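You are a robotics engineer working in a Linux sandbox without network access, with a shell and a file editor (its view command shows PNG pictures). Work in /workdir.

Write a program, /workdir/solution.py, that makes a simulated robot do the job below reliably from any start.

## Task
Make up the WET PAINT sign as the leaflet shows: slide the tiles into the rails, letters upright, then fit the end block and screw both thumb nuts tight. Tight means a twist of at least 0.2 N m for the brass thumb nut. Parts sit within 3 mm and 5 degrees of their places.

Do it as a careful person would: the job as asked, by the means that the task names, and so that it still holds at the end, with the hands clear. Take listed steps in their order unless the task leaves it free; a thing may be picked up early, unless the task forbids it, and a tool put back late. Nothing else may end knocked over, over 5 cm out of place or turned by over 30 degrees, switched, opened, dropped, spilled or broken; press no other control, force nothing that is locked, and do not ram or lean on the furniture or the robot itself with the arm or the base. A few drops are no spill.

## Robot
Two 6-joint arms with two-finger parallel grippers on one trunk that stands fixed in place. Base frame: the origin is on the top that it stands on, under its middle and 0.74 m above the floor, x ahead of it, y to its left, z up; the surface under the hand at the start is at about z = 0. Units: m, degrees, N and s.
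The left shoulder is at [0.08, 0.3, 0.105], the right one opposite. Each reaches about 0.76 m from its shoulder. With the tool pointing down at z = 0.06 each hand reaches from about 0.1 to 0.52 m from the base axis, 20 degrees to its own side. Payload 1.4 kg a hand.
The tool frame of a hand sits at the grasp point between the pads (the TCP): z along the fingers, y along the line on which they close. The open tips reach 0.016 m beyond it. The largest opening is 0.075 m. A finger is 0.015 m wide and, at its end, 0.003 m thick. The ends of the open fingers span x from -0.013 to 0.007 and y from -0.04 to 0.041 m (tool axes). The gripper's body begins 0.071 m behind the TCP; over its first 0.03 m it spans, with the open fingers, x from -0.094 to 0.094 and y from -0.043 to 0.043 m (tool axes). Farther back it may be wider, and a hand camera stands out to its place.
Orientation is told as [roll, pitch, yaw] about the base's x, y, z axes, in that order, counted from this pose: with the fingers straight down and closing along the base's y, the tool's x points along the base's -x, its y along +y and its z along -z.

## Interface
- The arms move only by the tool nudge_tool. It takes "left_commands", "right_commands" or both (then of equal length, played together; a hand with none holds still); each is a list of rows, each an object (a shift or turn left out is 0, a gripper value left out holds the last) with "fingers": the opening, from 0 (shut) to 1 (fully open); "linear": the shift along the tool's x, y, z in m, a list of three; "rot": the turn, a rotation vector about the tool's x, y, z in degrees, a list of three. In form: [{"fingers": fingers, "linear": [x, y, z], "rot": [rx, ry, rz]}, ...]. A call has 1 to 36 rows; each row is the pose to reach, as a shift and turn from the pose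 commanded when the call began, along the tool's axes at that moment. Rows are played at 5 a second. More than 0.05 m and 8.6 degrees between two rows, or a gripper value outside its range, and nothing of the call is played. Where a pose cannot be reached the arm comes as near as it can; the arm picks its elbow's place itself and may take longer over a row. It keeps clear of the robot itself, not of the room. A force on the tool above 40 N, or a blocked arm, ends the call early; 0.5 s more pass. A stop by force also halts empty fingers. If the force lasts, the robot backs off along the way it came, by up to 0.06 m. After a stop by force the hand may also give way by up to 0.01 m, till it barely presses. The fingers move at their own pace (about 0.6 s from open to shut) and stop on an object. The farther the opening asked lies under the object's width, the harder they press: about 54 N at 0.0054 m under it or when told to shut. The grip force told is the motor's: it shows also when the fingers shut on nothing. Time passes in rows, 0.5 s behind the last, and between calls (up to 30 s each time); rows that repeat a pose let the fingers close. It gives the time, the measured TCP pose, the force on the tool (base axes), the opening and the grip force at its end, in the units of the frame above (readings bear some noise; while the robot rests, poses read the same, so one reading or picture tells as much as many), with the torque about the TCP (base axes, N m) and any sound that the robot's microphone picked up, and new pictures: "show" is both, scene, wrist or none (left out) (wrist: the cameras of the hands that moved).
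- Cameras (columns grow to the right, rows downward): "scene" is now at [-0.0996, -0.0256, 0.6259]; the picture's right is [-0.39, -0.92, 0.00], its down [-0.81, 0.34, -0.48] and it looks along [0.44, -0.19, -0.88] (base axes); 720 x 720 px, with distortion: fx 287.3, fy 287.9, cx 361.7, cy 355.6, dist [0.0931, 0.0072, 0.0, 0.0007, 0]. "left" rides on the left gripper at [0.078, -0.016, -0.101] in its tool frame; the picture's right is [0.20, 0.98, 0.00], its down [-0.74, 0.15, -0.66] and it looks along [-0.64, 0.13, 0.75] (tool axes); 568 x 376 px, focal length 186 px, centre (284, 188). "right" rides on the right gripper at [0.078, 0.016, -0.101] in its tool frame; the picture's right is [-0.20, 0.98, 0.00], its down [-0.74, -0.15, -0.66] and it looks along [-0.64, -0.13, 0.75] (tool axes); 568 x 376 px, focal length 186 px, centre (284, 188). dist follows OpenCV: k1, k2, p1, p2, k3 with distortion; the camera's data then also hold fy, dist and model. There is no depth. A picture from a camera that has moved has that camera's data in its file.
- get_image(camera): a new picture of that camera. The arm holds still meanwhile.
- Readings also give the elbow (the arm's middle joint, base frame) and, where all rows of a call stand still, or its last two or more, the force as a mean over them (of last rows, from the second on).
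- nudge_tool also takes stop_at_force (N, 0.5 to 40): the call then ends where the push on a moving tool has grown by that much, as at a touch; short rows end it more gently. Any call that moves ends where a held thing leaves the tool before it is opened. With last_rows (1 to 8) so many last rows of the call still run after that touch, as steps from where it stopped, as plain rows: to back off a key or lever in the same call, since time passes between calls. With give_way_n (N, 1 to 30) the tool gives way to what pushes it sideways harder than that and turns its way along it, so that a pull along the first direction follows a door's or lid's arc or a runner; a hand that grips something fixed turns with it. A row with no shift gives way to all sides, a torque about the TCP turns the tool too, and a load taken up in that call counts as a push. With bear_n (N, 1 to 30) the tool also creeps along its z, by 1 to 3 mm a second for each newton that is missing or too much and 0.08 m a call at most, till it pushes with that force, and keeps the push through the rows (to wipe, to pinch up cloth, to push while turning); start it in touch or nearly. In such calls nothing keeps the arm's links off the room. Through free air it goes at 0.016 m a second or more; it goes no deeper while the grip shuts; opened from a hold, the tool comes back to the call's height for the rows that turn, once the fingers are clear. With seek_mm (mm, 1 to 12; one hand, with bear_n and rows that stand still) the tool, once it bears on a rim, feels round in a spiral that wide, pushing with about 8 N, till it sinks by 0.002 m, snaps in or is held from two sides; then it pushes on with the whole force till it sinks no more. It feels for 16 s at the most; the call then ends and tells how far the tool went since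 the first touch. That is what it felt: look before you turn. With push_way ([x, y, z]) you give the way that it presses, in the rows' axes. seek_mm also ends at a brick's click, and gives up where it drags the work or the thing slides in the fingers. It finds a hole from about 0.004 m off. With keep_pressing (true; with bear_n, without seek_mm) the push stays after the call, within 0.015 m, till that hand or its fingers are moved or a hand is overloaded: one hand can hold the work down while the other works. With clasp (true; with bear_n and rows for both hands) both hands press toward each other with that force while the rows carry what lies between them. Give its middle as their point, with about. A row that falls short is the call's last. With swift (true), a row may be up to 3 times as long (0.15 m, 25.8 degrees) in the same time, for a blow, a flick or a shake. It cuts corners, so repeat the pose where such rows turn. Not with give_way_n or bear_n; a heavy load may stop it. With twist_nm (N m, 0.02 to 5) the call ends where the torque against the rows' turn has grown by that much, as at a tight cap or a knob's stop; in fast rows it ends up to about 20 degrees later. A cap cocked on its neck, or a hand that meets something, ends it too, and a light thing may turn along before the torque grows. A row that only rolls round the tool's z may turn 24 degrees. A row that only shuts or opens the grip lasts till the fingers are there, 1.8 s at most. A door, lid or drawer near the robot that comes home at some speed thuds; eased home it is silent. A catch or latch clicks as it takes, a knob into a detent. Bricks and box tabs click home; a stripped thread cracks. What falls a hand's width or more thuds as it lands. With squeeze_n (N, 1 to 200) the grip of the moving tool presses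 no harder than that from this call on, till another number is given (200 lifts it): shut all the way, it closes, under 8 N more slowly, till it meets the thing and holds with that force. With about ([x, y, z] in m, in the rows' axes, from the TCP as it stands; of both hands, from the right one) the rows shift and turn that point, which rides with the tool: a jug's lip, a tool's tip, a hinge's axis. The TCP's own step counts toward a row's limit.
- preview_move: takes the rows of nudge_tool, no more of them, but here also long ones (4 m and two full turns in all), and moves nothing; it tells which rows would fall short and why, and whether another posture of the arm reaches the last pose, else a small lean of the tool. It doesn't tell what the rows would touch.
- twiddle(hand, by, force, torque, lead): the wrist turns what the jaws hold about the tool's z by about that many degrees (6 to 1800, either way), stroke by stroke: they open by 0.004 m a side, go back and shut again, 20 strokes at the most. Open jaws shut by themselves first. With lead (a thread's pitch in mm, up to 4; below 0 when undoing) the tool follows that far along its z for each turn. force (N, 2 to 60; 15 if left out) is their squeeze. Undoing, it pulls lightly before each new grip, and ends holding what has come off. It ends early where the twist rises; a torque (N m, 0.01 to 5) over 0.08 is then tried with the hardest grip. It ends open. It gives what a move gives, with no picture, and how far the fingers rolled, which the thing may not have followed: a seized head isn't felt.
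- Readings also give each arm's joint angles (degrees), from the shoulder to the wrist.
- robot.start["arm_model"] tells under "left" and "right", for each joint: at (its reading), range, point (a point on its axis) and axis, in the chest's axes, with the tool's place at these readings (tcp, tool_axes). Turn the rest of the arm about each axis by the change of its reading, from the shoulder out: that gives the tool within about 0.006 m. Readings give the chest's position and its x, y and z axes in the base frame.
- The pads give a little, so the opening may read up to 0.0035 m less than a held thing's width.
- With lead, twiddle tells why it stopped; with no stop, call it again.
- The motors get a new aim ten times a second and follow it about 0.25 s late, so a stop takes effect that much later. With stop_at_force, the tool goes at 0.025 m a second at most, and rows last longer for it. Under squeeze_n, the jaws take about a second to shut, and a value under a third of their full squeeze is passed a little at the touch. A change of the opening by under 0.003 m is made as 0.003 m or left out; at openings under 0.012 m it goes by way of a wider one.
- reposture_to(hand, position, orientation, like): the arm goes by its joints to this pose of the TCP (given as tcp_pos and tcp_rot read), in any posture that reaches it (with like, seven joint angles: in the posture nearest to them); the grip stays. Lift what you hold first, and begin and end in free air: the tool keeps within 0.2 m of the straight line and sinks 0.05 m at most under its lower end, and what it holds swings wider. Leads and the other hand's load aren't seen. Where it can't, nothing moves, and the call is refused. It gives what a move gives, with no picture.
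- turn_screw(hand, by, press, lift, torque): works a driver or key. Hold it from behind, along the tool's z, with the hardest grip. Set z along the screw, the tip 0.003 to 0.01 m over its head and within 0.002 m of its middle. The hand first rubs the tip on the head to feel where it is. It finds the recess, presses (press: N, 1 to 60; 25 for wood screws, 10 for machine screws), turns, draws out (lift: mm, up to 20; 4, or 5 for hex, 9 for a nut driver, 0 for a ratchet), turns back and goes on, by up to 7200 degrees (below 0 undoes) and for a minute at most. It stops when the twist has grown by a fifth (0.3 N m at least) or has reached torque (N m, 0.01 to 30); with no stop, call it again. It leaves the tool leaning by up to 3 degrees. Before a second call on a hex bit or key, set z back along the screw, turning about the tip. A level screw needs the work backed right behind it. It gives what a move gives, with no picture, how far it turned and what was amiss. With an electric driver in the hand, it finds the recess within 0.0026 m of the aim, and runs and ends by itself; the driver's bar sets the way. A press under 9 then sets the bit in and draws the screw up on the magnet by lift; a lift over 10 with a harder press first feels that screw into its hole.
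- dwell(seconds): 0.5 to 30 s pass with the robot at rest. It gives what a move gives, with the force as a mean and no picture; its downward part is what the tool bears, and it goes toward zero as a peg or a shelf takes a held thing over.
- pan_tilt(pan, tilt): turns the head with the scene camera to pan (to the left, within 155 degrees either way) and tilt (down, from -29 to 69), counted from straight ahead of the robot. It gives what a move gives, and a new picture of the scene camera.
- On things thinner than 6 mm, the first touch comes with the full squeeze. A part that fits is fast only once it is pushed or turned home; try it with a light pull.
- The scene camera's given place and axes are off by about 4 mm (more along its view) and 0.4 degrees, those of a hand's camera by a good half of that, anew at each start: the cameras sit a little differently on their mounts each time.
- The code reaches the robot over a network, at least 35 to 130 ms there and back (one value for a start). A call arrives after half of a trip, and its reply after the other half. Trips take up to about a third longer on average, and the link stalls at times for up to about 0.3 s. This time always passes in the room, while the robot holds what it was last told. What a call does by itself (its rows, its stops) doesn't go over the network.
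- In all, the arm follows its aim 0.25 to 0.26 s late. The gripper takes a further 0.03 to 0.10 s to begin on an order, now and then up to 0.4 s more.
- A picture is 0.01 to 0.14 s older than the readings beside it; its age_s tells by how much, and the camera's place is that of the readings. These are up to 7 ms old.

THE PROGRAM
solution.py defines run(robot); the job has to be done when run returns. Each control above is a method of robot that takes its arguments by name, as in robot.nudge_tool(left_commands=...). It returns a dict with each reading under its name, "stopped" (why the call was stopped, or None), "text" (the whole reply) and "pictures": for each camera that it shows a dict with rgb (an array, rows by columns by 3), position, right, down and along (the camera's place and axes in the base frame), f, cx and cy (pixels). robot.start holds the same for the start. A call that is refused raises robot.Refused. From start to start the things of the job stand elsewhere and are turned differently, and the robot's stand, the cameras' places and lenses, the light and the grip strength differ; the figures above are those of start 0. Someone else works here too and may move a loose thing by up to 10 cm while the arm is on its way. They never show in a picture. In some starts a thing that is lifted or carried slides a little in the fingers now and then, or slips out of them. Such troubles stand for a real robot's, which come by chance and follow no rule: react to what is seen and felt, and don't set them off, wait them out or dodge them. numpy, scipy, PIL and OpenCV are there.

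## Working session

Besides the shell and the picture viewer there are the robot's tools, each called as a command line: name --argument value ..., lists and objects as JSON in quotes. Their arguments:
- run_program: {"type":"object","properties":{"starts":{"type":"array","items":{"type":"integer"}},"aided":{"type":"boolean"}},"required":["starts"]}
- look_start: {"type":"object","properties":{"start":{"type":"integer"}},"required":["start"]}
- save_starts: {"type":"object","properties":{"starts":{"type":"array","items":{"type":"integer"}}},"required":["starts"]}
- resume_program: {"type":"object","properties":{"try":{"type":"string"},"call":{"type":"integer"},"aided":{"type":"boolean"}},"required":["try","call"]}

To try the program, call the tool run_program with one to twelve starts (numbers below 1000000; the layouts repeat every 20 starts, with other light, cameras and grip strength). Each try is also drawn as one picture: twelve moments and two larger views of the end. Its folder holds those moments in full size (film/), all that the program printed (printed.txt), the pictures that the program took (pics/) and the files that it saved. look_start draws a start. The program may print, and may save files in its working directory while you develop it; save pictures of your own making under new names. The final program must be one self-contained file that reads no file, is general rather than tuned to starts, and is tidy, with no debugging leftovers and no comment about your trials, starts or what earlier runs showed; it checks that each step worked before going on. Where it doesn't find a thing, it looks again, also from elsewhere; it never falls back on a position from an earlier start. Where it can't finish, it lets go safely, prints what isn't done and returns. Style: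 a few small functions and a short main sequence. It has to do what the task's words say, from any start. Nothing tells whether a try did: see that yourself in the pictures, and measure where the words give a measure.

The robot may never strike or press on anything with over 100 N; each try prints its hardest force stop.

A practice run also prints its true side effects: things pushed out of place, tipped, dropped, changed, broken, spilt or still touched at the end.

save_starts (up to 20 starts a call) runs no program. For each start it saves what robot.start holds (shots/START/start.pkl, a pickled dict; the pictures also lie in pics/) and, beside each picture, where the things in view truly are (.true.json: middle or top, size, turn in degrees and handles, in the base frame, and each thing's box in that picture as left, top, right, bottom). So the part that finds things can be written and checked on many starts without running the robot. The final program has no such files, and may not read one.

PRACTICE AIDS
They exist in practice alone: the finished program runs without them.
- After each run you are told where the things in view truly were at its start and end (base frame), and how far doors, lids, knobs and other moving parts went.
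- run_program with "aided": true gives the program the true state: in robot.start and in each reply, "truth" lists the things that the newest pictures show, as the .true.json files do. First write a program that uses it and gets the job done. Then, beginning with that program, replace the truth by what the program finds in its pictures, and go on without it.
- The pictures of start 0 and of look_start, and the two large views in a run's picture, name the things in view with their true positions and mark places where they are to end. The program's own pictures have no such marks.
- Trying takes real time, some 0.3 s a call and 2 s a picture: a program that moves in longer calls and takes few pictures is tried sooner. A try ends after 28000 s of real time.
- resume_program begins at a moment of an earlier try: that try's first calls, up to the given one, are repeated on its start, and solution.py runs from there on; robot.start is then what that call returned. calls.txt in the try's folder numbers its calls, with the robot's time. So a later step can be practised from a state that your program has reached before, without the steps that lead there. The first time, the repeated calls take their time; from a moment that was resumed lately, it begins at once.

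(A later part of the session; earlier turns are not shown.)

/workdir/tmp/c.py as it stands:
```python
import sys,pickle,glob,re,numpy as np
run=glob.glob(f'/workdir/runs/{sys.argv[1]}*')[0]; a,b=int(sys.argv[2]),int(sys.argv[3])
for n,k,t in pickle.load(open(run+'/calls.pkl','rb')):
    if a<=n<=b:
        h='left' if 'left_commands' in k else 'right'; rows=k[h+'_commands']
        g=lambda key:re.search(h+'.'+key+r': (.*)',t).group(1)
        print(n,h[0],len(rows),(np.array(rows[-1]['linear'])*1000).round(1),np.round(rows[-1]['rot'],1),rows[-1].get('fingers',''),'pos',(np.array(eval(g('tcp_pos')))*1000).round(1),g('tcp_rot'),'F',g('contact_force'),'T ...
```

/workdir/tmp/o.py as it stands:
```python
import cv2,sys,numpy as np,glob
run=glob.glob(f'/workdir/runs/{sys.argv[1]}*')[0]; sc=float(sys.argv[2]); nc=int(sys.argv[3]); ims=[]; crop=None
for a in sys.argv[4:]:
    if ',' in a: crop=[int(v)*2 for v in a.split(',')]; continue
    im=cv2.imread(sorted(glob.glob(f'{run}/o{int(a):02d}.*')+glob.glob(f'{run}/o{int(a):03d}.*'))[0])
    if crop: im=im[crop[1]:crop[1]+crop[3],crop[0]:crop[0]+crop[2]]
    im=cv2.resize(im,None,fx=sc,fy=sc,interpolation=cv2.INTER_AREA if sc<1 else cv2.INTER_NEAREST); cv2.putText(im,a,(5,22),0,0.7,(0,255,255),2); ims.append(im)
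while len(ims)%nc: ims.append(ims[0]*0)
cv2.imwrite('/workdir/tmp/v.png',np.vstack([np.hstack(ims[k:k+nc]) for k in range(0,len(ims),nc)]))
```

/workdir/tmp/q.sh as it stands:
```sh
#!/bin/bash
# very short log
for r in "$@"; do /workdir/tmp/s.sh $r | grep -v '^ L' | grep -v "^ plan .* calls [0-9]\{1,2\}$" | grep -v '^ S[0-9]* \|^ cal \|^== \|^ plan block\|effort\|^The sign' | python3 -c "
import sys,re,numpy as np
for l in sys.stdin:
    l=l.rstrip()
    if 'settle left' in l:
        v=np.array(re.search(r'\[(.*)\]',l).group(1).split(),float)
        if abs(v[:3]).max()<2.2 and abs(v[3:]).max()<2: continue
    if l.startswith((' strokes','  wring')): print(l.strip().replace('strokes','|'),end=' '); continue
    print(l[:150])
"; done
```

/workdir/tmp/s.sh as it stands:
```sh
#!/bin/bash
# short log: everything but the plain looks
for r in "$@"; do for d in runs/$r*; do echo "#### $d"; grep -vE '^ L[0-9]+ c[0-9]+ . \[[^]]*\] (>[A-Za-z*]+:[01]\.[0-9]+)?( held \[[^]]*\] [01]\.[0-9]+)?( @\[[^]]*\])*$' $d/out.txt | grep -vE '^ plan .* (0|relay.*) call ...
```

run_program --starts '[330,321,300,303,304,307,308,311]'

```text
start 330: the program ran to its end; ended at 1599 s after 839 calls; force stops 0; side effects: none; picture: runs/042_start330/film.png
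truly, at the start (base frame, m): railed sign board middle [0.261, 0.027, 0.019], turned -21.0 degrees; diamond tile middle [0.424, 0.315, 0.011], turned -87.0 degrees; letter w tile middle [0.429, -0.275, 0.011], turned -90.0 degrees; letter e tile middle [0.333, 0.4, 0.011], turned -87.0 degrees; letter t tile middle [0.252, 0.305, 0.011], turned -87.0 degrees; diamond tile middle [0.343, -0.35, 0.011], turned -90.0 degrees; letter p tile middle [0.247, 0.395, 0.011], turned -87.0 degrees; letter a tile middle [0.429, -0.35, 0.011], turned -90.0 degrees; letter i tile middle [0.419, 0.405, 0.011], turned -87.0 degrees; letter n tile middle [0.338, 0.31, 0.011], turned -87.0 degrees; letter t tile middle [0.343, -0.275, 0.011], turned -90.0 degrees; end block middle [0.372, -0.427, 0.01], turned -90.0 degrees; brass thumb nut middle [0.152, -0.161, 0.007], turned -83.0 degrees; brass thumb nut middle [0.189, -0.243, 0.007], turned 166.0 degrees; tile tray middle [0.335, 0.355, 0.007], turned -87.0 degrees; end block tray middle [0.343, -0.353, 0.007], turned -90.0 degrees
truly, at the end (base frame, m): railed sign board middle [0.261, 0.029, 0.019], turned -20.0 degrees; diamond tile middle [0.355, 0.033, 0.021], turned -20.0 degrees; letter w tile middle [0.232, 0.078, 0.021], turned -20.0 degrees; letter e tile middle [0.273, 0.063, 0.021], turned -20.0 degrees; letter t tile middle [0.331, -0.035, 0.021], turned -20.0 degrees; diamond tile middle [0.19, 0.093, 0.021], turned -20.0 degrees; letter p tile middle [0.166, 0.026, 0.021], turned -20.0 degrees; letter a tile middle [0.207, 0.011, 0.021], turned -20.0 degrees; letter i tile middle [0.248, -0.004, 0.021], turned -20.0 degrees; letter n tile middle [0.289, -0.02, 0.021], turned -20.0 degrees; letter t tile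 middle [0.314, 0.048, 0.021], turned -20.0 degrees; end block middle [0.39, -0.018, 0.02], turned -20.0 degrees; brass thumb nut middle [0.415, 0.051, 0.033], turned -163.0 degrees; brass thumb nut middle [0.364, -0.087, 0.033], turned 141.0 degrees; orange t-shirt middle [0.297, -0.64, 0.035], its own corners (two of the hem, then the upper outer ends) [[0.216, -0.635, 0.002], [0.292, -0.617, 0.001], [0.313, -0.738, 0.001], [0.236, -0.567, 0.003]], the middle of its top edge [0.389, -0.693, 0.002], 17% lying open; end block tray middle [0.343, -0.353, 0.007], turned -90.0 degrees

start 321: the program ran to its end; ended at 1629 s after 813 calls; force stops 0; side effects: none; picture: runs/042_start321/film.png
truly, at the start (base frame, m): railed sign board middle [0.308, -0.21, 0.019], turned 116.0 degrees; diamond tile middle [0.452, 0.074, 0.011], turned -91.0 degrees; letter w tile middle [0.451, -0.458, 0.011], turned -90.0 degrees; letter e tile middle [0.368, 0.166, 0.011], turned -91.0 degrees; letter t tile middle [0.28, 0.077, 0.011], turned -91.0 degrees; diamond tile middle [0.365, -0.534, 0.011], turned -90.0 degrees; letter p tile middle [0.282, 0.167, 0.011], turned -91.0 degrees; letter a tile middle [0.451, -0.533, 0.011], turned -90.0 degrees; letter i tile middle [0.454, 0.164, 0.011], turned -91.0 degrees; letter n tile middle [0.366, 0.076, 0.011], turned -91.0 degrees; letter t tile middle [0.365, -0.459, 0.011], turned -90.0 degrees; end block middle [0.395, -0.611, 0.01], turned -90.0 degrees; brass thumb nut middle [0.299, -0.514, 0.011], turned -6.0 degrees; brass thumb nut middle [0.123, -0.431, 0.007], turned 46.0 degrees; end block tray middle [0.365, -0.537, 0.007], turned -90.0 degrees; tile tray middle [0.367, 0.121, 0.007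], turned -91.0 degrees
truly, at the end (base frame, m): railed sign board middle [0.308, -0.209, 0.019], turned 116.0 degrees; diamond tile middle [0.315, -0.305, 0.021], turned 116.0 degrees; letter w tile middle [0.296, -0.266, 0.021], turned 116.0 degrees; letter e tile middle [0.276, -0.226, 0.021], turned 116.0 degrees; letter t tile middle [0.257, -0.187, 0.021], turned 116.0 degrees; diamond tile middle [0.238, -0.147, 0.021], turned 116.0 degrees; letter p tile middle [0.38, -0.274, 0.021], turned 116.0 degrees; letter a tile middle [0.361, -0.234, 0.021], turned 116.0 degrees; letter i tile middle [0.341, -0.195, 0.021], turned 116.0 degrees; letter n tile middle [0.322, -0.155, 0.021], turned 116.0 degrees; letter t tile middle [0.303, -0.115, 0.021], turned 116.0 degrees; end block middle [0.248, -0.087, 0.02], turned -64.0 degrees; brass thumb nut middle [0.182, -0.119, 0.033], turned -70.0 degrees; brass thumb nut middle [0.315, -0.054, 0.033], turned 72.0 degrees; end block tray middle [0.365, -0.537, 0.007], turned -90.0 degrees; orange t-shirt middle [0.297, -0.84, 0.035], its own corners (two of the hem, then the upper outer ends) [[0.216, -0.835, 0.002], [0.292, -0.817, 0.001], [0.313, -0.938, 0.001], [0.236, -0.767, 0.003]], the middle of its top edge [0.389, -0.893, 0.002], 17% lying open

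start 300: the program ran to its end; ended at 1479 s after 779 calls; force stops 0; side effects: none; picture: runs/042_start300/film.png
truly, at the start (base frame, m): railed sign board middle [0.305, -0.224, 0.019], turned 41.0 degrees; diamond tile middle [0.434, 0.081, 0.011], turned -88.0 degrees; letter w tile middle [0.465, -0.526, 0.011], turned -97.0 degrees; letter e tile middle [0.345, 0.169, 0.011], turned -88.0 degrees; letter t tile middle [0.262, 0.076, 0.011], turned -88.0 degrees; diamond tile middle [0.371, -0.59, 0.011], turned -97.0 degrees; letter p tile middle [0.259, 0.166, 0.011], turned -88.0 degrees; letter a tile middle [0.457, -0.6, 0.011], turned -97.0 degrees; letter i tile middle [0.431, 0.171, 0.011], turned -88.0 degrees; letter n tile middle [0.348, 0.079, 0.011], turned -88.0 degrees; letter t tile middle [0.38, -0.516, 0.011], turned -97.0 degrees; end block middle [0.392, -0.67, 0.01], turned -97.0 degrees; brass thumb nut middle [0.106, -0.461, 0.007], turned -152.0 degrees; brass thumb nut middle [0.257, -0.564, 0.011], turned -47.0 degrees; tile tray middle [0.346, 0.124, 0.007], turned -88.0 degrees; end block tray middle [0.371, -0.593, 0.007], turned -97.0 degrees
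truly, at the end (base frame, m): railed sign board middle [0.306, -0.223, 0.019], turned 41.0 degrees; diamond tile middle [0.214, -0.253, 0.021], turned 41.0 degrees; letter w tile middle [0.248, -0.225, 0.021], turned 41.0 degrees; letter e tile middle [0.281, -0.196, 0.021], turned 41.0 degrees; letter t tile middle [0.315, -0.167, 0.021], turned 41.0 degrees; diamond tile middle [0.348, -0.139, 0.021], turned 41.0 degrees; letter p tile middle [0.261, -0.308, 0.021], turned 41.0 degrees; letter a tile middle [0.295, -0.279, 0.021], turned 41.0 degrees; letter i tile middle [0.328, -0.251, 0.021], turned 41.0 degrees; letter n tile middle [0.362, -0.223, 0.021], turned 41.0 degrees; letter t tile middle [0.395, -0.194, 0.021], turned 41.0 degrees; end block middle [0.409, -0.134, 0.02], turned -139.0 degrees; brass thumb nut middle [0.457, -0.19, 0.033], turned -84.0 degrees; brass thumb nut middle [0.361, -0.078, 0.033], turned -69.0 degrees; end block tray middle [0.371, -0.593, 0.007], turned -97.0 degrees; orange t-shirt middle [0.297, -0.84, 0.035], its own corners (two of the hem, then the upper outer ends) [[0.216, -0.835, 0.002], [0.292, -0.817, 0.001], [0.313, -0.938, 0.001], [0.236, -0.767, 0.003]], the middle of its top edge [0.389, -0.893, 0.002], 17% lying open

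start 303: the program ran to its end; ended at 1484 s after 657 calls; force stops 0; side effects: none; picture: runs/042_start303/film.png
truly, at the start (base frame, m): railed sign board middle [0.3, 0.074, 0.019], turned -148.0 degrees; diamond tile middle [0.424, 0.416, 0.011], turned -88.0 degrees; letter w tile middle [0.46, -0.195, 0.011], turned -81.0 degrees; letter e tile middle [0.335, 0.503, 0.011], turned -88.0 degrees; letter t tile middle [0.252, 0.411, 0.011], turned -88.0 degrees; diamond tile middle [0.387, -0.282, 0.011], turned -81.0 degrees; letter p tile middle [0.249, 0.501, 0.011], turned -88.0 degrees; letter a tile middle [0.472, -0.269, 0.011], turned -81.0 degrees; letter i tile middle [0.421, 0.506, 0.011], turned -88.0 degrees; letter n tile middle [0.338, 0.413, 0.011], turned -88.0 degrees; letter t tile middle [0.375, -0.208, 0.011], turned -81.0 degrees; end block middle [0.428, -0.354, 0.01], turned -81.0 degrees; brass thumb nut middle [0.253, -0.116, 0.007], turned 81.0 degrees; brass thumb nut middle [0.069, -0.171, 0.007], turned -136.0 degrees; end block tray middle [0.387, -0.285, 0.007], turned -81.0 degrees; tile tray middle [0.336, 0.458, 0.007], turned -88.0 degrees
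truly, at the end (base frame, m): railed sign board middle [0.3, 0.074, 0.019], turned -148.0 degrees; diamond tile middle [0.245, -0.003, 0.021], turned -148.0 degrees; letter w tile middle [0.357, 0.068, 0.021], turned -148.0 degrees; letter e tile middle [0.32, 0.044, 0.021], turned -148.0 degrees; letter t tile middle [0.207, 0.058, 0.021], turned -148.0 degrees; diamond tile middle [0.394, 0.091, 0.021], turned -148.0 degrees; letter p tile middle [0.356, 0.152, 0.021], turned -148.0 degrees; letter a tile middle [0.319, 0.129, 0.021], turned -148.0 degrees; letter i tile middle [0.282, 0.105, 0.021], turned -148.0 degrees; letter n tile middle [0.244, 0.082, 0.021], turned -148.0 degrees; letter t tile middle [0.282, 0.021, 0.021], turned -148.0 degrees; end block middle [0.184, 0.001, 0.02], turned 32.0 degrees; brass thumb nut middle [0.253, -0.116, 0.007], turned 81.0 degrees; brass thumb nut middle [0.069, -0.171, 0.007], turned -136.0 degrees; orange t-shirt middle [0.297, -0.54, 0.035], its own corners (two of the hem, then the upper outer ends) [[0.216, -0.535, 0.002], [0.292, -0.517, 0.001], [0.313, -0.638, 0.001], [0.236, -0.467, 0.003]], the middle of its top edge [0.389, -0.593, 0.002], 17% lying open; tile tray middle [0.336, 0.458, 0.007], turned -88.0 degrees

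start 304: the program ran to its end; ended at 1845 s after 1044 calls; force stops 0; side effects: none; picture: runs/042_start304/film.png
truly, at the start (base frame, m): railed sign board middle [0.393, -0.105, 0.019], turned 87.0 degrees; diamond tile middle [0.418, 0.169, 0.011], turned -85.0 degrees; letter w tile middle [0.438, -0.38, 0.011], turned -89.0 degrees; letter e tile middle [0.325, 0.252, 0.011], turned -85.0 degrees; letter t tile middle [0.247, 0.155, 0.011], turned -85.0 degrees; diamond tile middle [0.354, -0.457, 0.011], turned -89.0 degrees; letter p tile middle [0.239, 0.244, 0.011], turned -85.0 degrees; letter a tile middle [0.44, -0.455, 0.011], turned -89.0 degrees; letter i tile middle [0.411, 0.259, 0.011], turned -85.0 degrees; letter n tile middle [0.333, 0.162, 0.011], turned -85.0 degrees; letter t tile middle [0.352, -0.382, 0.011], turned -89.0 degrees; end block middle [0.386, -0.533, 0.01], turned -89.0 degrees; brass thumb nut middle [0.247, -0.275, 0.007], turned -129.0 degrees; tile tray middle [0.329, 0.207, 0.007], turned -85.0 degrees; end block tray middle [0.354, -0.46, 0.007], turned -89.0 degrees; wet paint sign leaflet middle [0.623, -0.082, 0.133], turned -90.0 degrees
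truly, at the end (base frame, m): railed sign board middle [0.392, -0.102, 0.019], turned 87.0 degrees; diamond tile middle [0.352, -0.19, 0.021], turned 87.0 degrees; letter w tile middle [0.355, -0.146, 0.021], turned 88.0 degrees; letter e tile middle [0.356, -0.102, 0.021], turned 88.0 degrees; letter t tile middle [0.358, -0.058, 0.021], turned 88.0 degrees; diamond tile middle [0.36, -0.014, 0.021], turned 88.0 degrees; letter p tile middle [0.424, -0.192, 0.021], turned 88.0 degrees; letter a tile middle [0.426, -0.148, 0.021], turned 88.0 degrees; letter i tile middle [0.428, -0.105, 0.021], turned 88.0 degrees; letter n tile middle [0.43, -0.061, 0.021], turned 88.0 degrees; letter t tile middle [0.432, -0.017, 0.021], turned 88.0 degrees; end block middle [0.398, 0.034, 0.02], turned -93.0 degrees; brass thumb nut middle [0.324, 0.037, 0.033], turned -159.0 degrees; brass thumb nut middle [0.472, 0.031, 0.033], turned -96.0 degrees; orange t-shirt middle [0.297, -0.74, 0.035], its own corners (two of the hem, then the upper outer ends) [[0.216, -0.735, 0.002], [0.292, -0.717, 0.001], [0.313, -0.838, 0.001], [0.236, -0.667, 0.003]], the middle of its top edge [0.389, -0.793, 0.002], 17% lying open; end block tray middle [0.354, -0.46, 0.007], turned -89.0 degrees

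start 307: the program ran to its end; ended at 1813 s after 1231 calls; force stops 0; side effects: none; picture: runs/042_start307/film.png
truly, at the start (base frame, m): railed sign board middle [0.253, -0.006, 0.019], turned -161.0 degrees; diamond tile middle [0.35, 0.264, 0.011], turned -94.0 degrees; letter w tile middle [0.378, -0.375, 0.011], turned -95.0 degrees; letter e tile middle [0.27, 0.359, 0.011], turned -94.0 degrees; letter t tile middle [0.179, 0.275, 0.011], turned -94.0 degrees; diamond tile middle [0.286, -0.442, 0.011], turned -95.0 degrees; letter p tile middle [0.184, 0.365, 0.011], turned -94.0 degrees; letter a tile middle [0.371, -0.449, 0.011], turned -95.0 degrees; letter i tile middle [0.356, 0.354, 0.011], turned -94.0 degrees; letter n tile middle [0.264, 0.27, 0.011], turned -94.0 degrees; letter t tile middle [0.293, -0.367, 0.011], turned -95.0 degrees; end block middle [0.309, -0.521, 0.01], turned -95.0 degrees; brass thumb nut middle [0.206, -0.232, 0.007], turned -95.0 degrees; tile tray middle [0.267, 0.314, 0.007], turned -94.0 degrees; wet paint sign leaflet middle [0.554, -0.183, 0.133], turned -91.0 degrees; end block tray middle [0.286, -0.445, 0.007], turned -95.0 degrees
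truly, at the end (base frame, m): railed sign board middle [0.251, -0.003, 0.019], turned -163.0 degrees; diamond tile middle [0.346, -0.011, 0.021], turned -163.0 degrees; letter w tile middle [0.304, -0.024, 0.021], turned -163.0 degrees; letter e tile middle [0.262, -0.037, 0.021], turned -163.0 degrees; letter t tile middle [0.22, -0.05, 0.021], turned -163.0 degrees; diamond tile middle [0.178, -0.063, 0.021], turned -163.0 degrees; letter p tile middle [0.325, 0.058, 0.021], turned -163.0 degrees; letter a tile middle [0.283, 0.045, 0.021], turned -163.0 degrees; letter i tile middle [0.241, 0.031, 0.021], turned -163.0 degrees; letter n tile middle [0.199, 0.018, 0.021], turned -163.0 degrees; letter t tile middle [0.157, 0.005, 0.021], turned -163.0 degrees; end block middle [0.12, -0.043, 0.02], turned 17.0 degrees; brass thumb nut middle [0.098, 0.027, 0.033], turned -76.0 degrees; brass thumb nut middle [0.142, -0.114, 0.033], turned -93.0 degrees; orange t-shirt middle [0.247, -0.69, 0.035], its own corners (two of the hem, then the upper outer ends) [[0.166, -0.685, 0.002], [0.242, -0.667, 0.001], [0.263, -0.788, 0.001], [0.186, -0.617, 0.003]], the middle of its top edge [0.339, -0.743, 0.002], 17% lying open; end block tray middle [0.286, -0.445, 0.007], turned -95.0 degrees

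start 308: the program ran to its end; ended at 1550 s after 838 calls; force stops 0; side effects: none; picture: runs/042_start308/film.png
truly, at the start (base frame, m): railed sign board middle [0.262, -0.098, 0.019], turned 174.0 degrees; diamond tile middle [0.426, 0.102, 0.011], turned -93.0 degrees; letter w tile middle [0.401, -0.38, 0.011], turned -86.0 degrees; letter e tile middle [0.344, 0.196, 0.011], turned -93.0 degrees; letter t tile middle [0.254, 0.11, 0.011], turned -93.0 degrees; diamond tile middle [0.32, -0.461, 0.011], turned -86.0 degrees; letter p tile middle [0.258, 0.2, 0.011], turned -93.0 degrees; letter a tile middle [0.406, -0.455, 0.011], turned -86.0 degrees; letter i tile middle [0.43, 0.192, 0.011], turned -93.0 degrees; letter n tile middle [0.34, 0.106, 0.011], turned -93.0 degrees; letter t tile middle [0.315, -0.386, 0.011], turned -86.0 degrees; end block middle [0.355, -0.536, 0.01], turned -86.0 degrees; brass thumb nut middle [0.211, -0.399, 0.011], turned 118.0 degrees; brass thumb nut middle [0.23, -0.47, 0.011], turned 94.0 degrees; end block tray middle [0.32, -0.464, 0.007], turned -86.0 degrees; tile tray middle [0.342, 0.151, 0.007], turned -93.0 degrees
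truly, at the end (base frame, m): railed sign board middle [0.26, -0.1, 0.019], turned 175.0 degrees; diamond tile middle [0.346, -0.144, 0.021], turned 175.0 degrees; letter w tile middle [0.302, -0.14, 0.021], turned 175.0 degrees; letter e tile middle [0.259, -0.137, 0.021], turned 175.0 degrees; letter t tile middle [0.215, -0.133, 0.021], turned 175.0 degrees; diamond tile middle [0.171, -0.129, 0.021], turned 175.0 degrees; letter p tile middle [0.352, -0.071, 0.021], turned 175.0 degrees; letter a tile middle [0.308, -0.068, 0.021], turned 175.0 degrees; letter i tile middle [0.264, -0.064, 0.021], turned 175.0 degrees; letter n tile middle [0.22, -0.061, 0.021], turned 175.0 degrees; letter t tile middle [0.176, -0.057, 0.021], turned 175.0 degrees; end block middle [0.124, -0.089, 0.02], turned -5.0 degrees; brass thumb nut middle [0.119, -0.163, 0.033], turned 83.0 degrees; brass thumb nut middle [0.13, -0.016, 0.033], turned 57.0 degrees; orange t-shirt middle [0.297, -0.74, 0.035], its own corners (two of the hem, then the upper outer ends) [[0.216, -0.735, 0.002], [0.292, -0.717, 0.001], [0.313, -0.838, 0.001], [0.236, -0.667, 0.003]], the middle of its top edge [0.389, -0.793, 0.002], 17% lying open; end block tray middle [0.32, -0.464, 0.007], turned -86.0 degrees

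start 311: the program ran to its end; ended at 1640 s after 843 calls; force stops 0; side effects: none; picture: runs/042_start311/film.png
truly, at the start (base frame, m): railed sign board middle [0.304, -0.133, 0.019], turned -105.0 degrees; diamond tile middle [0.443, 0.147, 0.011], turned -94.0 degrees; letter w tile middle [0.414, -0.374, 0.011], turned -84.0 degrees; letter e tile middle [0.363, 0.243, 0.011], turned -94.0 degrees; letter t tile middle [0.272, 0.159, 0.011], turned -94.0 degrees; diamond tile middle [0.337, -0.459, 0.011], turned -84.0 degrees; letter p tile middle [0.278, 0.249, 0.011], turned -94.0 degrees; letter a tile middle [0.422, -0.449, 0.011], turned -84.0 degrees; letter i tile middle [0.449, 0.237, 0.011], turned -94.0 degrees; letter n tile middle [0.358, 0.153, 0.011], turned -94.0 degrees; letter t tile middle [0.329, -0.384, 0.011], turned -84.0 degrees; end block middle [0.376, -0.532, 0.01], turned -84.0 degrees; brass thumb nut middle [0.234, -0.379, 0.011], turned 81.0 degrees; tile tray middle [0.361, 0.198, 0.007], turned -94.0 degrees; end block tray middle [0.337, -0.462, 0.007], turned -84.0 degrees; wet paint sign leaflet middle [0.631, -0.107, 0.133], turned -90.0 degrees
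truly, at the end (base frame, m): railed sign board middle [0.305, -0.135, 0.019], turned -105.0 degrees; diamond tile middle [0.318, -0.228, 0.021], turned -105.0 degrees; letter w tile middle [0.352, -0.1, 0.021], turned -105.0 degrees; letter e tile middle [0.341, -0.143, 0.021], turned -105.0 degrees; letter t tile middle [0.248, -0.21, 0.021], turned -105.0 degrees; diamond tile middle [0.363, -0.058, 0.021], turned -105.0 degrees; letter p tile middle [0.293, -0.04, 0.021], turned -105.0 degrees; letter a tile middle [0.282, -0.082, 0.021], turned -105.0 degrees; letter i tile middle [0.271, -0.125, 0.021], turned -105.0 degrees; letter n tile middle [0.26, -0.167, 0.021], turned -105.0 degrees; letter t tile middle [0.329, -0.186, 0.021], turned -105.0 degrees; end block middle [0.272, -0.268, 0.02], turned -105.0 degrees; brass thumb nut middle [0.343, -0.285, 0.033], turned 122.0 degrees; brass thumb nut middle [0.2, -0.248, 0.033], turned -65.0 degrees; orange t-shirt middle [0.297, -0.74, 0.035], its own corners (two of the hem, then the upper outer ends) [[0.216, -0.735, 0.002], [0.292, -0.717, 0.001], [0.313, -0.838, 0.001], [0.236, -0.667, 0.003]], the middle of its top edge [0.389, -0.793, 0.002], 17% lying open; end block tray middle [0.337, -0.462, 0.007], turned -84.0 degrees
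```

```bash
cd /workdir && for r in 330 321 300 304 307 308 311; do tmp/q.sh 042_start$r; done; echo; sed -n '/== the end block/,$p' runs/042_start303/out.txt | cut -c1-220
```

```text
#### runs/042_start330
tile 2 of PAINT: the A is not where it was
   settle left [ 0.1  0.7 -5.6 -0.4 -0.3  0.1] 5
| left lean 8 [  75. -123.]    settle left [-1.1 -0.4 -2.9  0.   0.4 -0.2] 4
wring 0.45/0.06 wring 0.49/0.06 | right lean 0 [150. -48.] wring 0.41/0.07 wring 0.50/0.07 END t=1599 calls 839 real 1178
#### runs/042_start321
| right lean 0 [  30. -168.] wring 0.50/0.10 wring 0.45/0.10 a thumb nut: the nut is not where it was
| right lean 0 [  30. -168.] wring 0.40/0.06 wring 0.40/0.06 END t=1629 calls 813 real 1158
#### runs/042_start300
| right lean 0 [  90. -108.] wring 0.41/0.07 wring 0.43/0.07 | right lean 0 [  75. -123.] wring 0.46/0.09 wring 0.50/0.09 END t=1479 calls 779 real 1102
#### runs/042_start304
   settle left [-1.1 -1.1 -2.8 -0.1  0.3 -0.1] 2
| left lean 0 [315. 117.] wring 0.40/0.06 wring 0.44/0.06 | left lean 16 [300. 180.]    settle left [ 0.9 -0.6  2.6 -0.1 -0.3 -0. ] 4
wring 0.42/0.07 wring 0.35/0.07 END t=1845 calls 1044 real 1298
#### runs/042_start307
a thumb nut: the nut is not where it was
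 plan nut [ 127. -273.   -0.] right turn 150 lean 24 op 42 1 calls 260
   !! call 833 ["right hand out of reach, : row 33 (row 33: the robot's body; short by 0.006 m and 0.0 degrees)"]
   !! call 845 ["right hand out of reach, : row 1 (row 1: the robot's body; short by 0.009 m and 0.0 degrees)"]
| right lean 8 [330. 132.] wring 0.45/0.08 wring 0.49/0.08 | left lean 8 [195.  75.] wring 0.46/0.10 wring 0.43/0.10 END t=1813 calls 1231 real 1338
#### runs/042_start308
| left lean 8 [195.  -3.] wring 0.43/0.08 wring 0.43/0.08 | right lean 8 [   0. -198.] wring 0.44/0.10 wring 0.47/0.10 END t=1550 calls 838 real 1137
#### runs/042_start311
| right lean 0 [210.  12.] wring 0.37/0.10 wring 0.42/0.10    !! call 707 ["right hand out of reach, : row 8 (row 8: the robot's body; short by 0.001 m and 7.0 degrees)"]
| right lean 8 [225.  27.] wring 0.45/0.08 wring 0.44/0.08 END t=1640 calls 843 real 1232

== the end block t=608 call [379]
 plan block [ 424. -353.    4.] right turn 90 lean 0 op 56 1 calls 8
 L68 c389 r [-0.6  1.4 -0.8  0.2  0.2  0.2] >block:0.63
 L69 c391 r [-0.1  0.3  0.3  0.  -0.  -0. ] >block:0.62
 L70 c400 r [ 1.4 -0.1 -1.4  0.1  0.2 -0.1] >board:0.84 held [-1.8  0.2  4.3 -0.6  0.1  0.5] 0.59 @[138.   -1.   42.1 179.5] @[138.   -1.   42.1 179.5]
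 L71 c402 r [ 0.1 -0.4  0.  -0.1  0.  -0.1] >board:0.84 held [-1.  -0.3  1.1  0.   0.1 -0.1] 0.56 @[138.6  -1.4  38.8 179.8] @[138.6  -1.4  38.8 179.8]
 L72 c408 r [-1.   0.6 -0.1  0.1  0.   0.2] >board:0.84 held [ 0.2 -0.4 -0.3  0.2 -0.  -0.1] 0.56 @[ 137.6   -0.7   39.8 -179.7] @[ 137.6   -0.7   39.8 -179.7]
   settle left [-0.7  1.6  0.6  0.4 -0.4  0.1] 5
   effort 1
   effort 2
 L73 c419 r FAIL[-0.  -0.1  1.  -0.1 -0.1 -0. ] 
the end block: the block is not where it was
 S74 board[298, 79, 0]:0.73 tray:0.82 tray:0.74 nut[66, -167, 0]:0.69 nut[250, -112, 0]:0.70
 L75 c430 r [ 0.3  0.5  0.3  0.1 -0.1  0. ] 
   effort 1
 L76 c432 r [-1.9  1.1 -0.9  0.   0.4  0.3] board:0.17
 L77 c435 r [ 0.7 -0.2  0.7  0.1 -0.2 -0.2] 
   effort 1
   effort 2
 L78 c438 r [ 0.2 -0.2 -0.  -0.  -0.  -0. ] board:0.37 nut:0.35 nut:0.35
 L79 c440 r [-0.7  0.1 -0.2  0.   0.  -0. ] 
 L80 c446 l [ 0.3  0.1  0.5  0.  -0.1 -0. ] 
 L81 c449 l [-1.  -1.6  0.1 -0.3  0.1  0. ] 
 L82 c452 l [ 1.7  3.1  0.3  0.4 -0.4  0.1] board:0.42 nut:0.05
 L83 c454 l [-0.2  0.7  1.  -0.   0.   0.1] 
 L84 c456 l [-0.5  1.1 -0.1  0.   0.1 -0. ] 
the end block: no block part is to be found
 S85 board[295, 75, 0]:0.72 tray:0.85 tray:0.78 nut[64, -170, 0]:0.70 nut[248, -115, 0]:0.71
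 L86 c466 r [0.4 0.5 0.  0.1 0.  0. ] nut:0.28
   effort 1
   effort 2
 L87 c468 r [ 0.  -0.1  0.  -0.  -0.  -0. ] board:0.14 nut:0.17
 L88 c471 r [-1.2 -0.1  0.3 -0.   0.2  0.1] nut:0.12
 L89 c474 r [ 1.4 -0.6 -0.1 -0.1 -0.2 -0.2] board:0.30 nut:0.46
 L90 c476 r [-2.3  0.6  0.   0.2  0.2  0.2] 
 L91 c482 l [ 0.3 -0.9  0.6  0.2 -0.3 -0.1] nut:0.27
 L92 c485 l [-1.4 -2.6 -0.1 -0.5  0.4 -0. ] 
 L93 c488 l [ 0.1  0.9 -0.5  0.2 -0.1 -0. ] board:0.31 nut:0.43
 L94 c490 l [ 1.8  0.2  0.2  0.  -0.1 -0. ] 
 L95 c492 l [-1.2 -0.7  0.4 -0.1  0.1 -0.1] 
the end block: no block part is to be found
 S96 board[296, 77, 0]:0.72 tray:0.83 tray:0.78 nut[65, -168, 0]:0.71 nut[248, -113, 0]:0.71
 L97 c502 r [ 1.2  0.3 -0.2 -0.  -0.  -0.1] nut:0.50
   effort 1
   effort 2
 L98 c504 r [ 0.  -0.1  0.  -0.   0.  -0. ] board:0.03 nut:0.10
 L99 c507 r [-1.1  0.1  0.2  0.   0.1  0. ] nut:0.20
 L100 c510 r [ 1.2 -0.4 -0.1 -0.1 -0.2 -0.1] board:0.21
 L101 c512 r [-2.1  0.5  0.2  0.2  0.1  0.1] 
 L102 c518 l [ 0.3  0.5  0.1  0.1 -0.1  0.1] board:0.21
 L103 c521 l [ 1.2 -0.6 -0.4 -0.2 -0.1 -0. ] 
 L104 c524 l [-0.4 -0.4  0.6  0.  -0.1 -0.1] board:0.44
 L105 c526 l [ 0.7  0.6  0.1  0.1 -0.1 -0. ] 
 L106 c528 l [-0.9 -0.4  0.1 -0.1  0.1 -0.1] 
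the end block: no block part is to be found
 S107 board[298, 79, 0]:0.73 tray:0.87 tray:0.74 nut[66, -167, 0]:0.69 nut[250, -111, 0]:0.70
 L108 c537 l [-0.1 10.3  2.5  2.5  2.7  2.3] >board:0.81
 L109 c539 l [ 1.6 -1.3 -0.2  0.1  0.4 -0.3] 
 L110 c541 l [-0.7  0.8  0.4 -0.4 -0.2 -0.3] nut:0.25
 L111 c546 r [-4.8 15.6  0.7  1.9 -6.9  3. ] >board:0.53
 L112 c548 r [ 1.   2.  -1.6 -0.3 -0.1  0.2] 
 L113 c550 r [-2.   0.4 -0.4  0.2  0.1  0.2] board:0.49
 cal left [-0.1  0.5  0.2  3.4 -0.   1.7] [15.3  4.9  1.2  0.  -0.2  0. ] lens [-0.8  0.4  2.   0.1 -0.1 -0.3] 0.97
 cal right [ 0.5  0.1 -0.5 -6.3  1.7 -2.3] [-29.5   4.1   3.3  -0.2  -0.    0.1] lens [-0.8 -0.6  0.9  0.1  0.   0.3] 0.95
 L114 c556 r [ 0.7  1.5 -0.9  0.4 -0.   0.1] nut:0.46
   effort 1
   effort 2
 L115 c558 r [-0. -0.  0. -0.  0. -0.] nut:0.11
   effort 1
   effort 2
 L116 c561 r [0. 0. 0. 0. 0. 0.] nut:0.07
 L117 c564 r [-0.1 -0.8  0.2 -0.1 -0.1 -0.1] 
 L118 c566 r [-0.7  1.1  0.4  0.5 -0.3  0.2] 
 L119 c571 l [-0.  -0.4  0.4 -0.1 -0.1  0. ] nut:0.32
 L120 c574 l [ 1.9  1.9  0.3 -0.1 -0.7  0. ] 
 L121 c577 l [-1.3 -0.1 -0.5 -0.1  0.1  0. ] board:0.39
 L122 c579 l [ 0.3  1.5 -0.2 -0.1 -0.1  0. ] 
 L123 c581 l [-0.5 -0.4  0.1 -0.2 -0.1 -0.1] 
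the end block: no block part is to be found
 S124 board[295, 76, 0]:0.73 tray:0.80 tray:0.78 nut[64, -170, 0]:0.70 nut[248, -115, 0]:0.71
 L125 c591 r [-1.1 -0.1 -0.1 -0.1  0.1 -0.1] nut:0.24
   effort 1
   effort 2
 L126 c593 r [ 0. -0. -0. -0. -0. -0.] nut:0.04
   effort 1
   effort 2
 L127 c596 r [0. 0. 0. 0. 0. 0.] nut:0.10
 L128 c599 r [-0.3 -1.4 -0.  -0.1 -0.1 -0.1] nut:0.42
 L129 c601 r [ 0.3  1.4 -0.   0.2 -0.   0.2] 
 L130 c606 l [-2.  -0.9  0.2  0.  -0.1  0.1] board:0.16 nut:0.25
 L131 c609 l [ 1.4  0.2 -0.2 -0.  -0.1  0. ] 
 L132 c612 l [-0.4 -0.4 -0.  -0.1  0.  -0. ] board:0.40
 L133 c614 l [-0.  0. -0.  0.  0.  0.] 
 L134 c616 l [-0.2 -0.3 -0.1 -0.1 -0.  -0. ] 
the end block: no block part is to be found
 S135 board[296, 77, 0]:0.72 tray:0.74 tray:0.68 nut[65, -168, 0]:0.71 nut[249, -113, 0]:0.71
 L136 c626 r [-1.3  0.   0.1 -0.   0.1 -0.1] nut:0.46
   effort 1
   effort 2
 L137 c628 r [ 0. -0. -0. -0. -0. -0.] 
   effort 1
   effort 2
 L138 c631 r [0. 0. 0. 0. 0. 0.] 
 L139 c634 r [-0.2  0.4  0.6  0.3 -0.2  0. ] nut:0.38
 L140 c636 r [ 0.1  0.4 -1.  -0.   0.1  0. ] 
 L141 c641 l [-1.1 -0.7  0.6 -0.2 -0.2  0.1] 
 L142 c644 l [ 0.9  0.  -0.5  0.  -0.   0.2] 
   effort 1
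   effort 2
 L143 c647 l [-0.5  0.3 -0.   0.   0.1 -0.1] 
 L144 c649 l [ 0.8 -0.  -0.1  0.1 -0.2  0.1] 
 L145 c651 l [ 0.2  0.3 -0.3 -0.   0.  -0.1] 
the end block: no block part is to be found
Not done: the end block and what follows it.
END t=1484 calls 657 real 1115
```

```bash
cd /workdir && python3 tmp/o.py 042_start303 0.7 2 72 73 74 75; python3 tmp/c.py 042_start303 408 418 | cut -c1-170
```

```text
409 r 1 [ 0.5 -0.3  0.2] [-0.2 -0.1  0.3]  pos [196.7 -27.2  69.8] [5.9, 1.9, 119.1] F [-0.5, -0.2, -1.1] T [0.03, -0.02, -0.01] 0.048
410 r 1 [ 0.  -0.6  6. ] [-0.1  0.1  0.2]  pos [197.2 -26.8  67.2] [5.7, 1.8, 119.0] F [0.9, 3.8, 0.3] T [-0.06, 0.06, 0.03] 0.048
411 r 1 [0.2 0.1 3.7] [-0.2  0.2  0.1]  pos [196.5 -26.7  63.7] [5.6, 1.7, 119.1] F [0.8, 4.8, 0.9] T [-0.03, 0.01, 0.02] 0.048
412 r 1 [ 0.7 -0.1  0.5] [-0.3  0.3  0.2]  pos [196.5 -27.4  63.3] [5.7, 1.9, 118.8] F [0.1, -1.0, -1.3] T [0.01, 0.0, 0.01] 0.048
413 r 1 [ 0.1 -0.4  0.1] [-0.2  0.2 -0.1]  pos [196.5 -26.5  63.2] [5.8, 2.1, 118.9] F [1.2, 2.2, 0.2] T [-0.04, 0.04, 0.01] 0.048
414 r 1 [0.8 0.  0.1] [-0.2 -0.  -0. ]  pos [197.5 -28.8  62.7] [6.5, 2.2, 118.8] F [-2.7, -3.8, -1.5] T [0.05, -0.09, -0.07] 0.048
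415 r 6 [-2.9 -0.7 16.8] [ 0.3 -0.3 -0.1]  pos [197.1 -27.3  48. ] [6.1, 2.0, 118.8] F [0.9, 0.1, 0.5] T [-0.03, -0.01, -0.02] 0.048
416 r 1 [0. 0. 0.] [-0. -0. -0.] 0.7466666666666667 pos [196.9 -28.2  47. ] [6.3, 2.0, 118.8] F [0.3, 1.4, 0.7] T [-0.02, -0.01, -0.01] 0.0558
417 r 3 [  2.4   2.9 -25.1] [-0.3 -0.1  0.1]  pos [197.2 -29.1  68.3] [6.5, 2.2, 118.8] F [0.2, 0.4, -1.9] T [0.01, 0.02, 0.0] 0.0558Traceback (most recent call last):
  File "/workdir/tmp/o.py", line 9, in <module>
    cv2.imwrite('/workdir/tmp/v.png',np.vstack([np.hstack(ims[k:k+nc]) for k in range(0,len(ims),nc)]))
                                                ~~~~~~~~~^^^^^^^^^^^^^
    return _nx.concatenate(arrs, 1, dtype=dtype, casting=casting)
           ~~~~~~~~~~~~~~~^^^^^^^^^^^^^^^^^^^^^^^^^^^^^^^^^^^^^^^
ValueError: all the input array dimensions except for the concatenation axis must match exactly, but along dimension 0, the array at index 0 has size 532 and the array at index 1 has size 526
```

View /workdir/tmp/v.png

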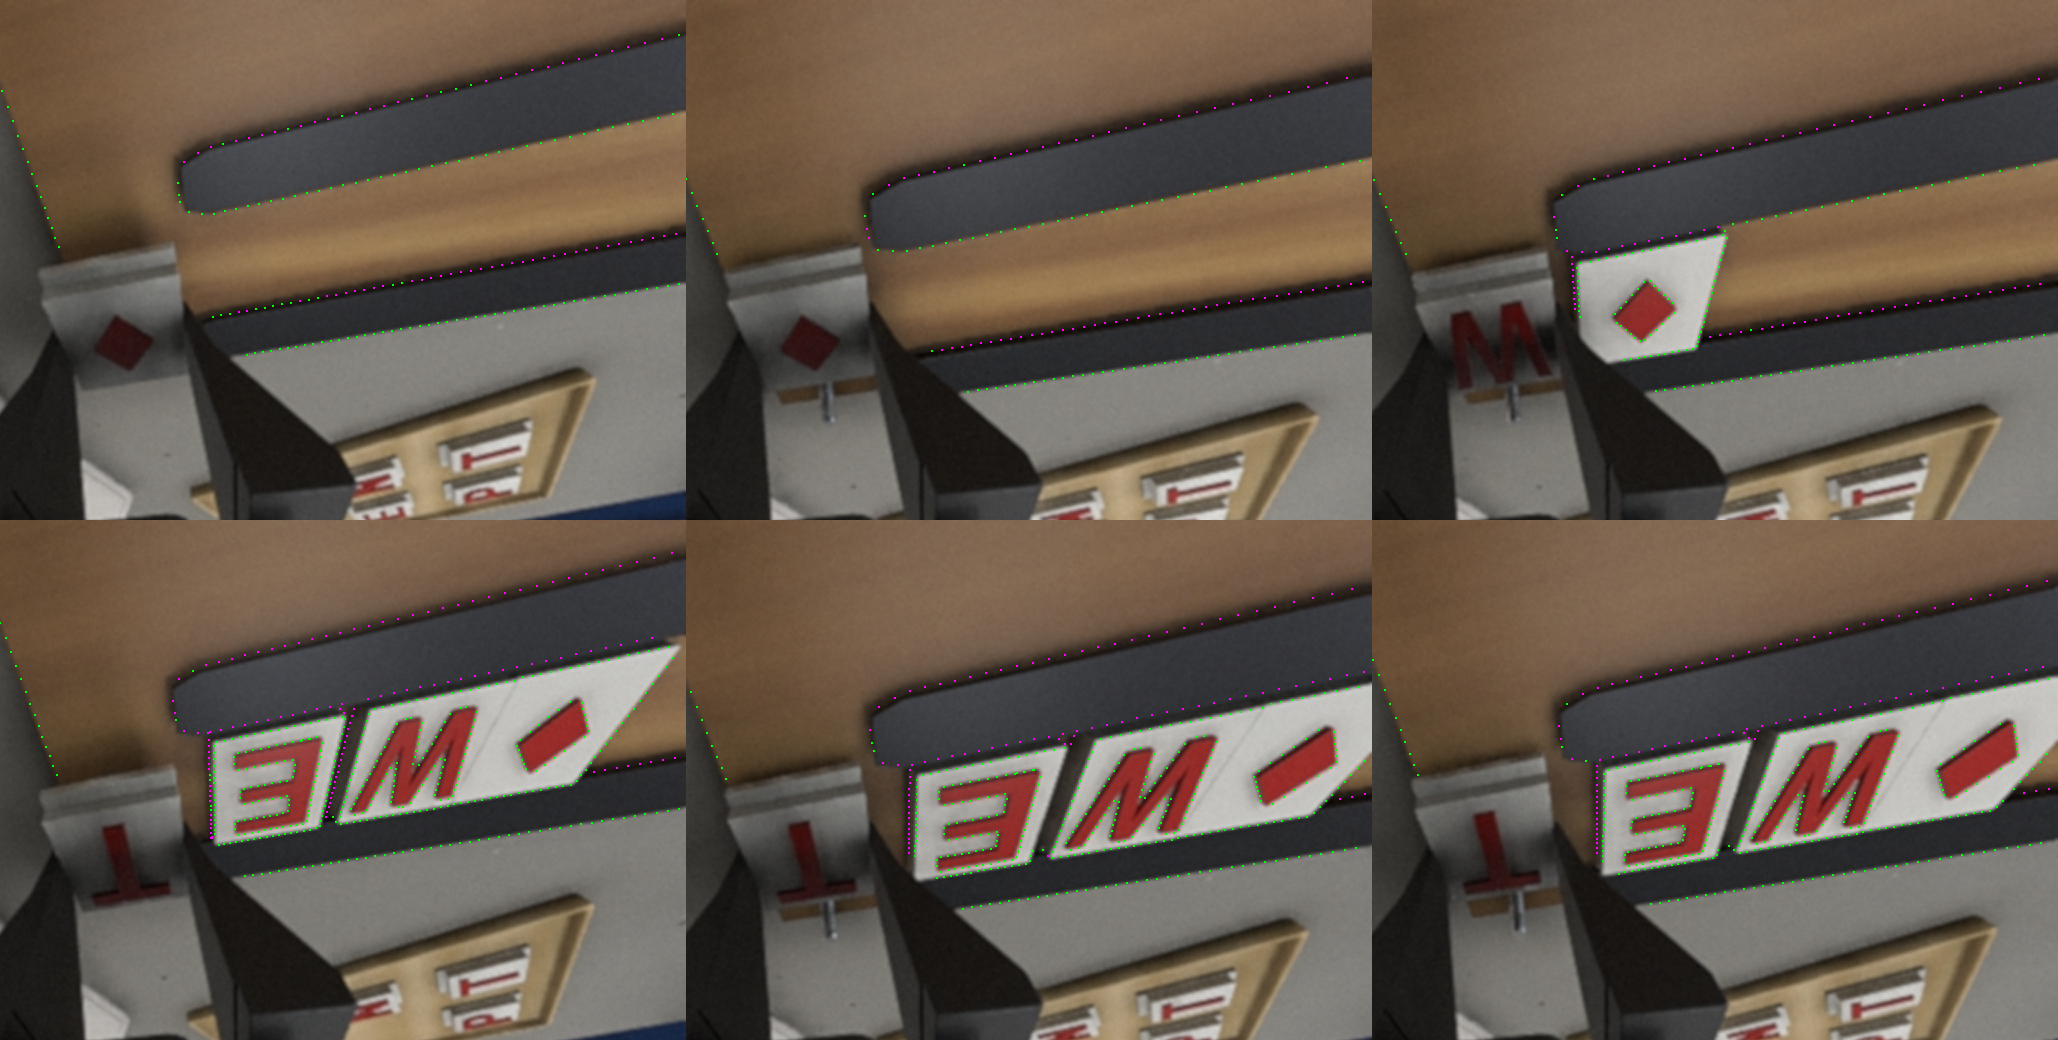

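```bash
cd /workdir && cat > tmp/v3.py <<'E'
import glob,os,cv2,numpy as np
r='/workdir/runs/042_start303'
fs=sorted(glob.glob(r+'/pics/*.png'),key=lambda f:int(os.path.basename(f).split('_')[0]))[3:]
print(fs[72],fs[73])
a=cv2.resize(cv2.imread(fs[72]),None,fx=1.4,fy=1.4); b=cv2.resize(cv2.imread(r+'/o072.jpg'),a.shape[1::-1])
cv2.imwrite('/workdir/tmp/v.png',np.hstack([b,a]))
E
python3 tmp/v3.py
```

```text
/workdir/runs/042_start303/pics/462_right.png /workdir/runs/042_start303/pics/470_scene.png
```

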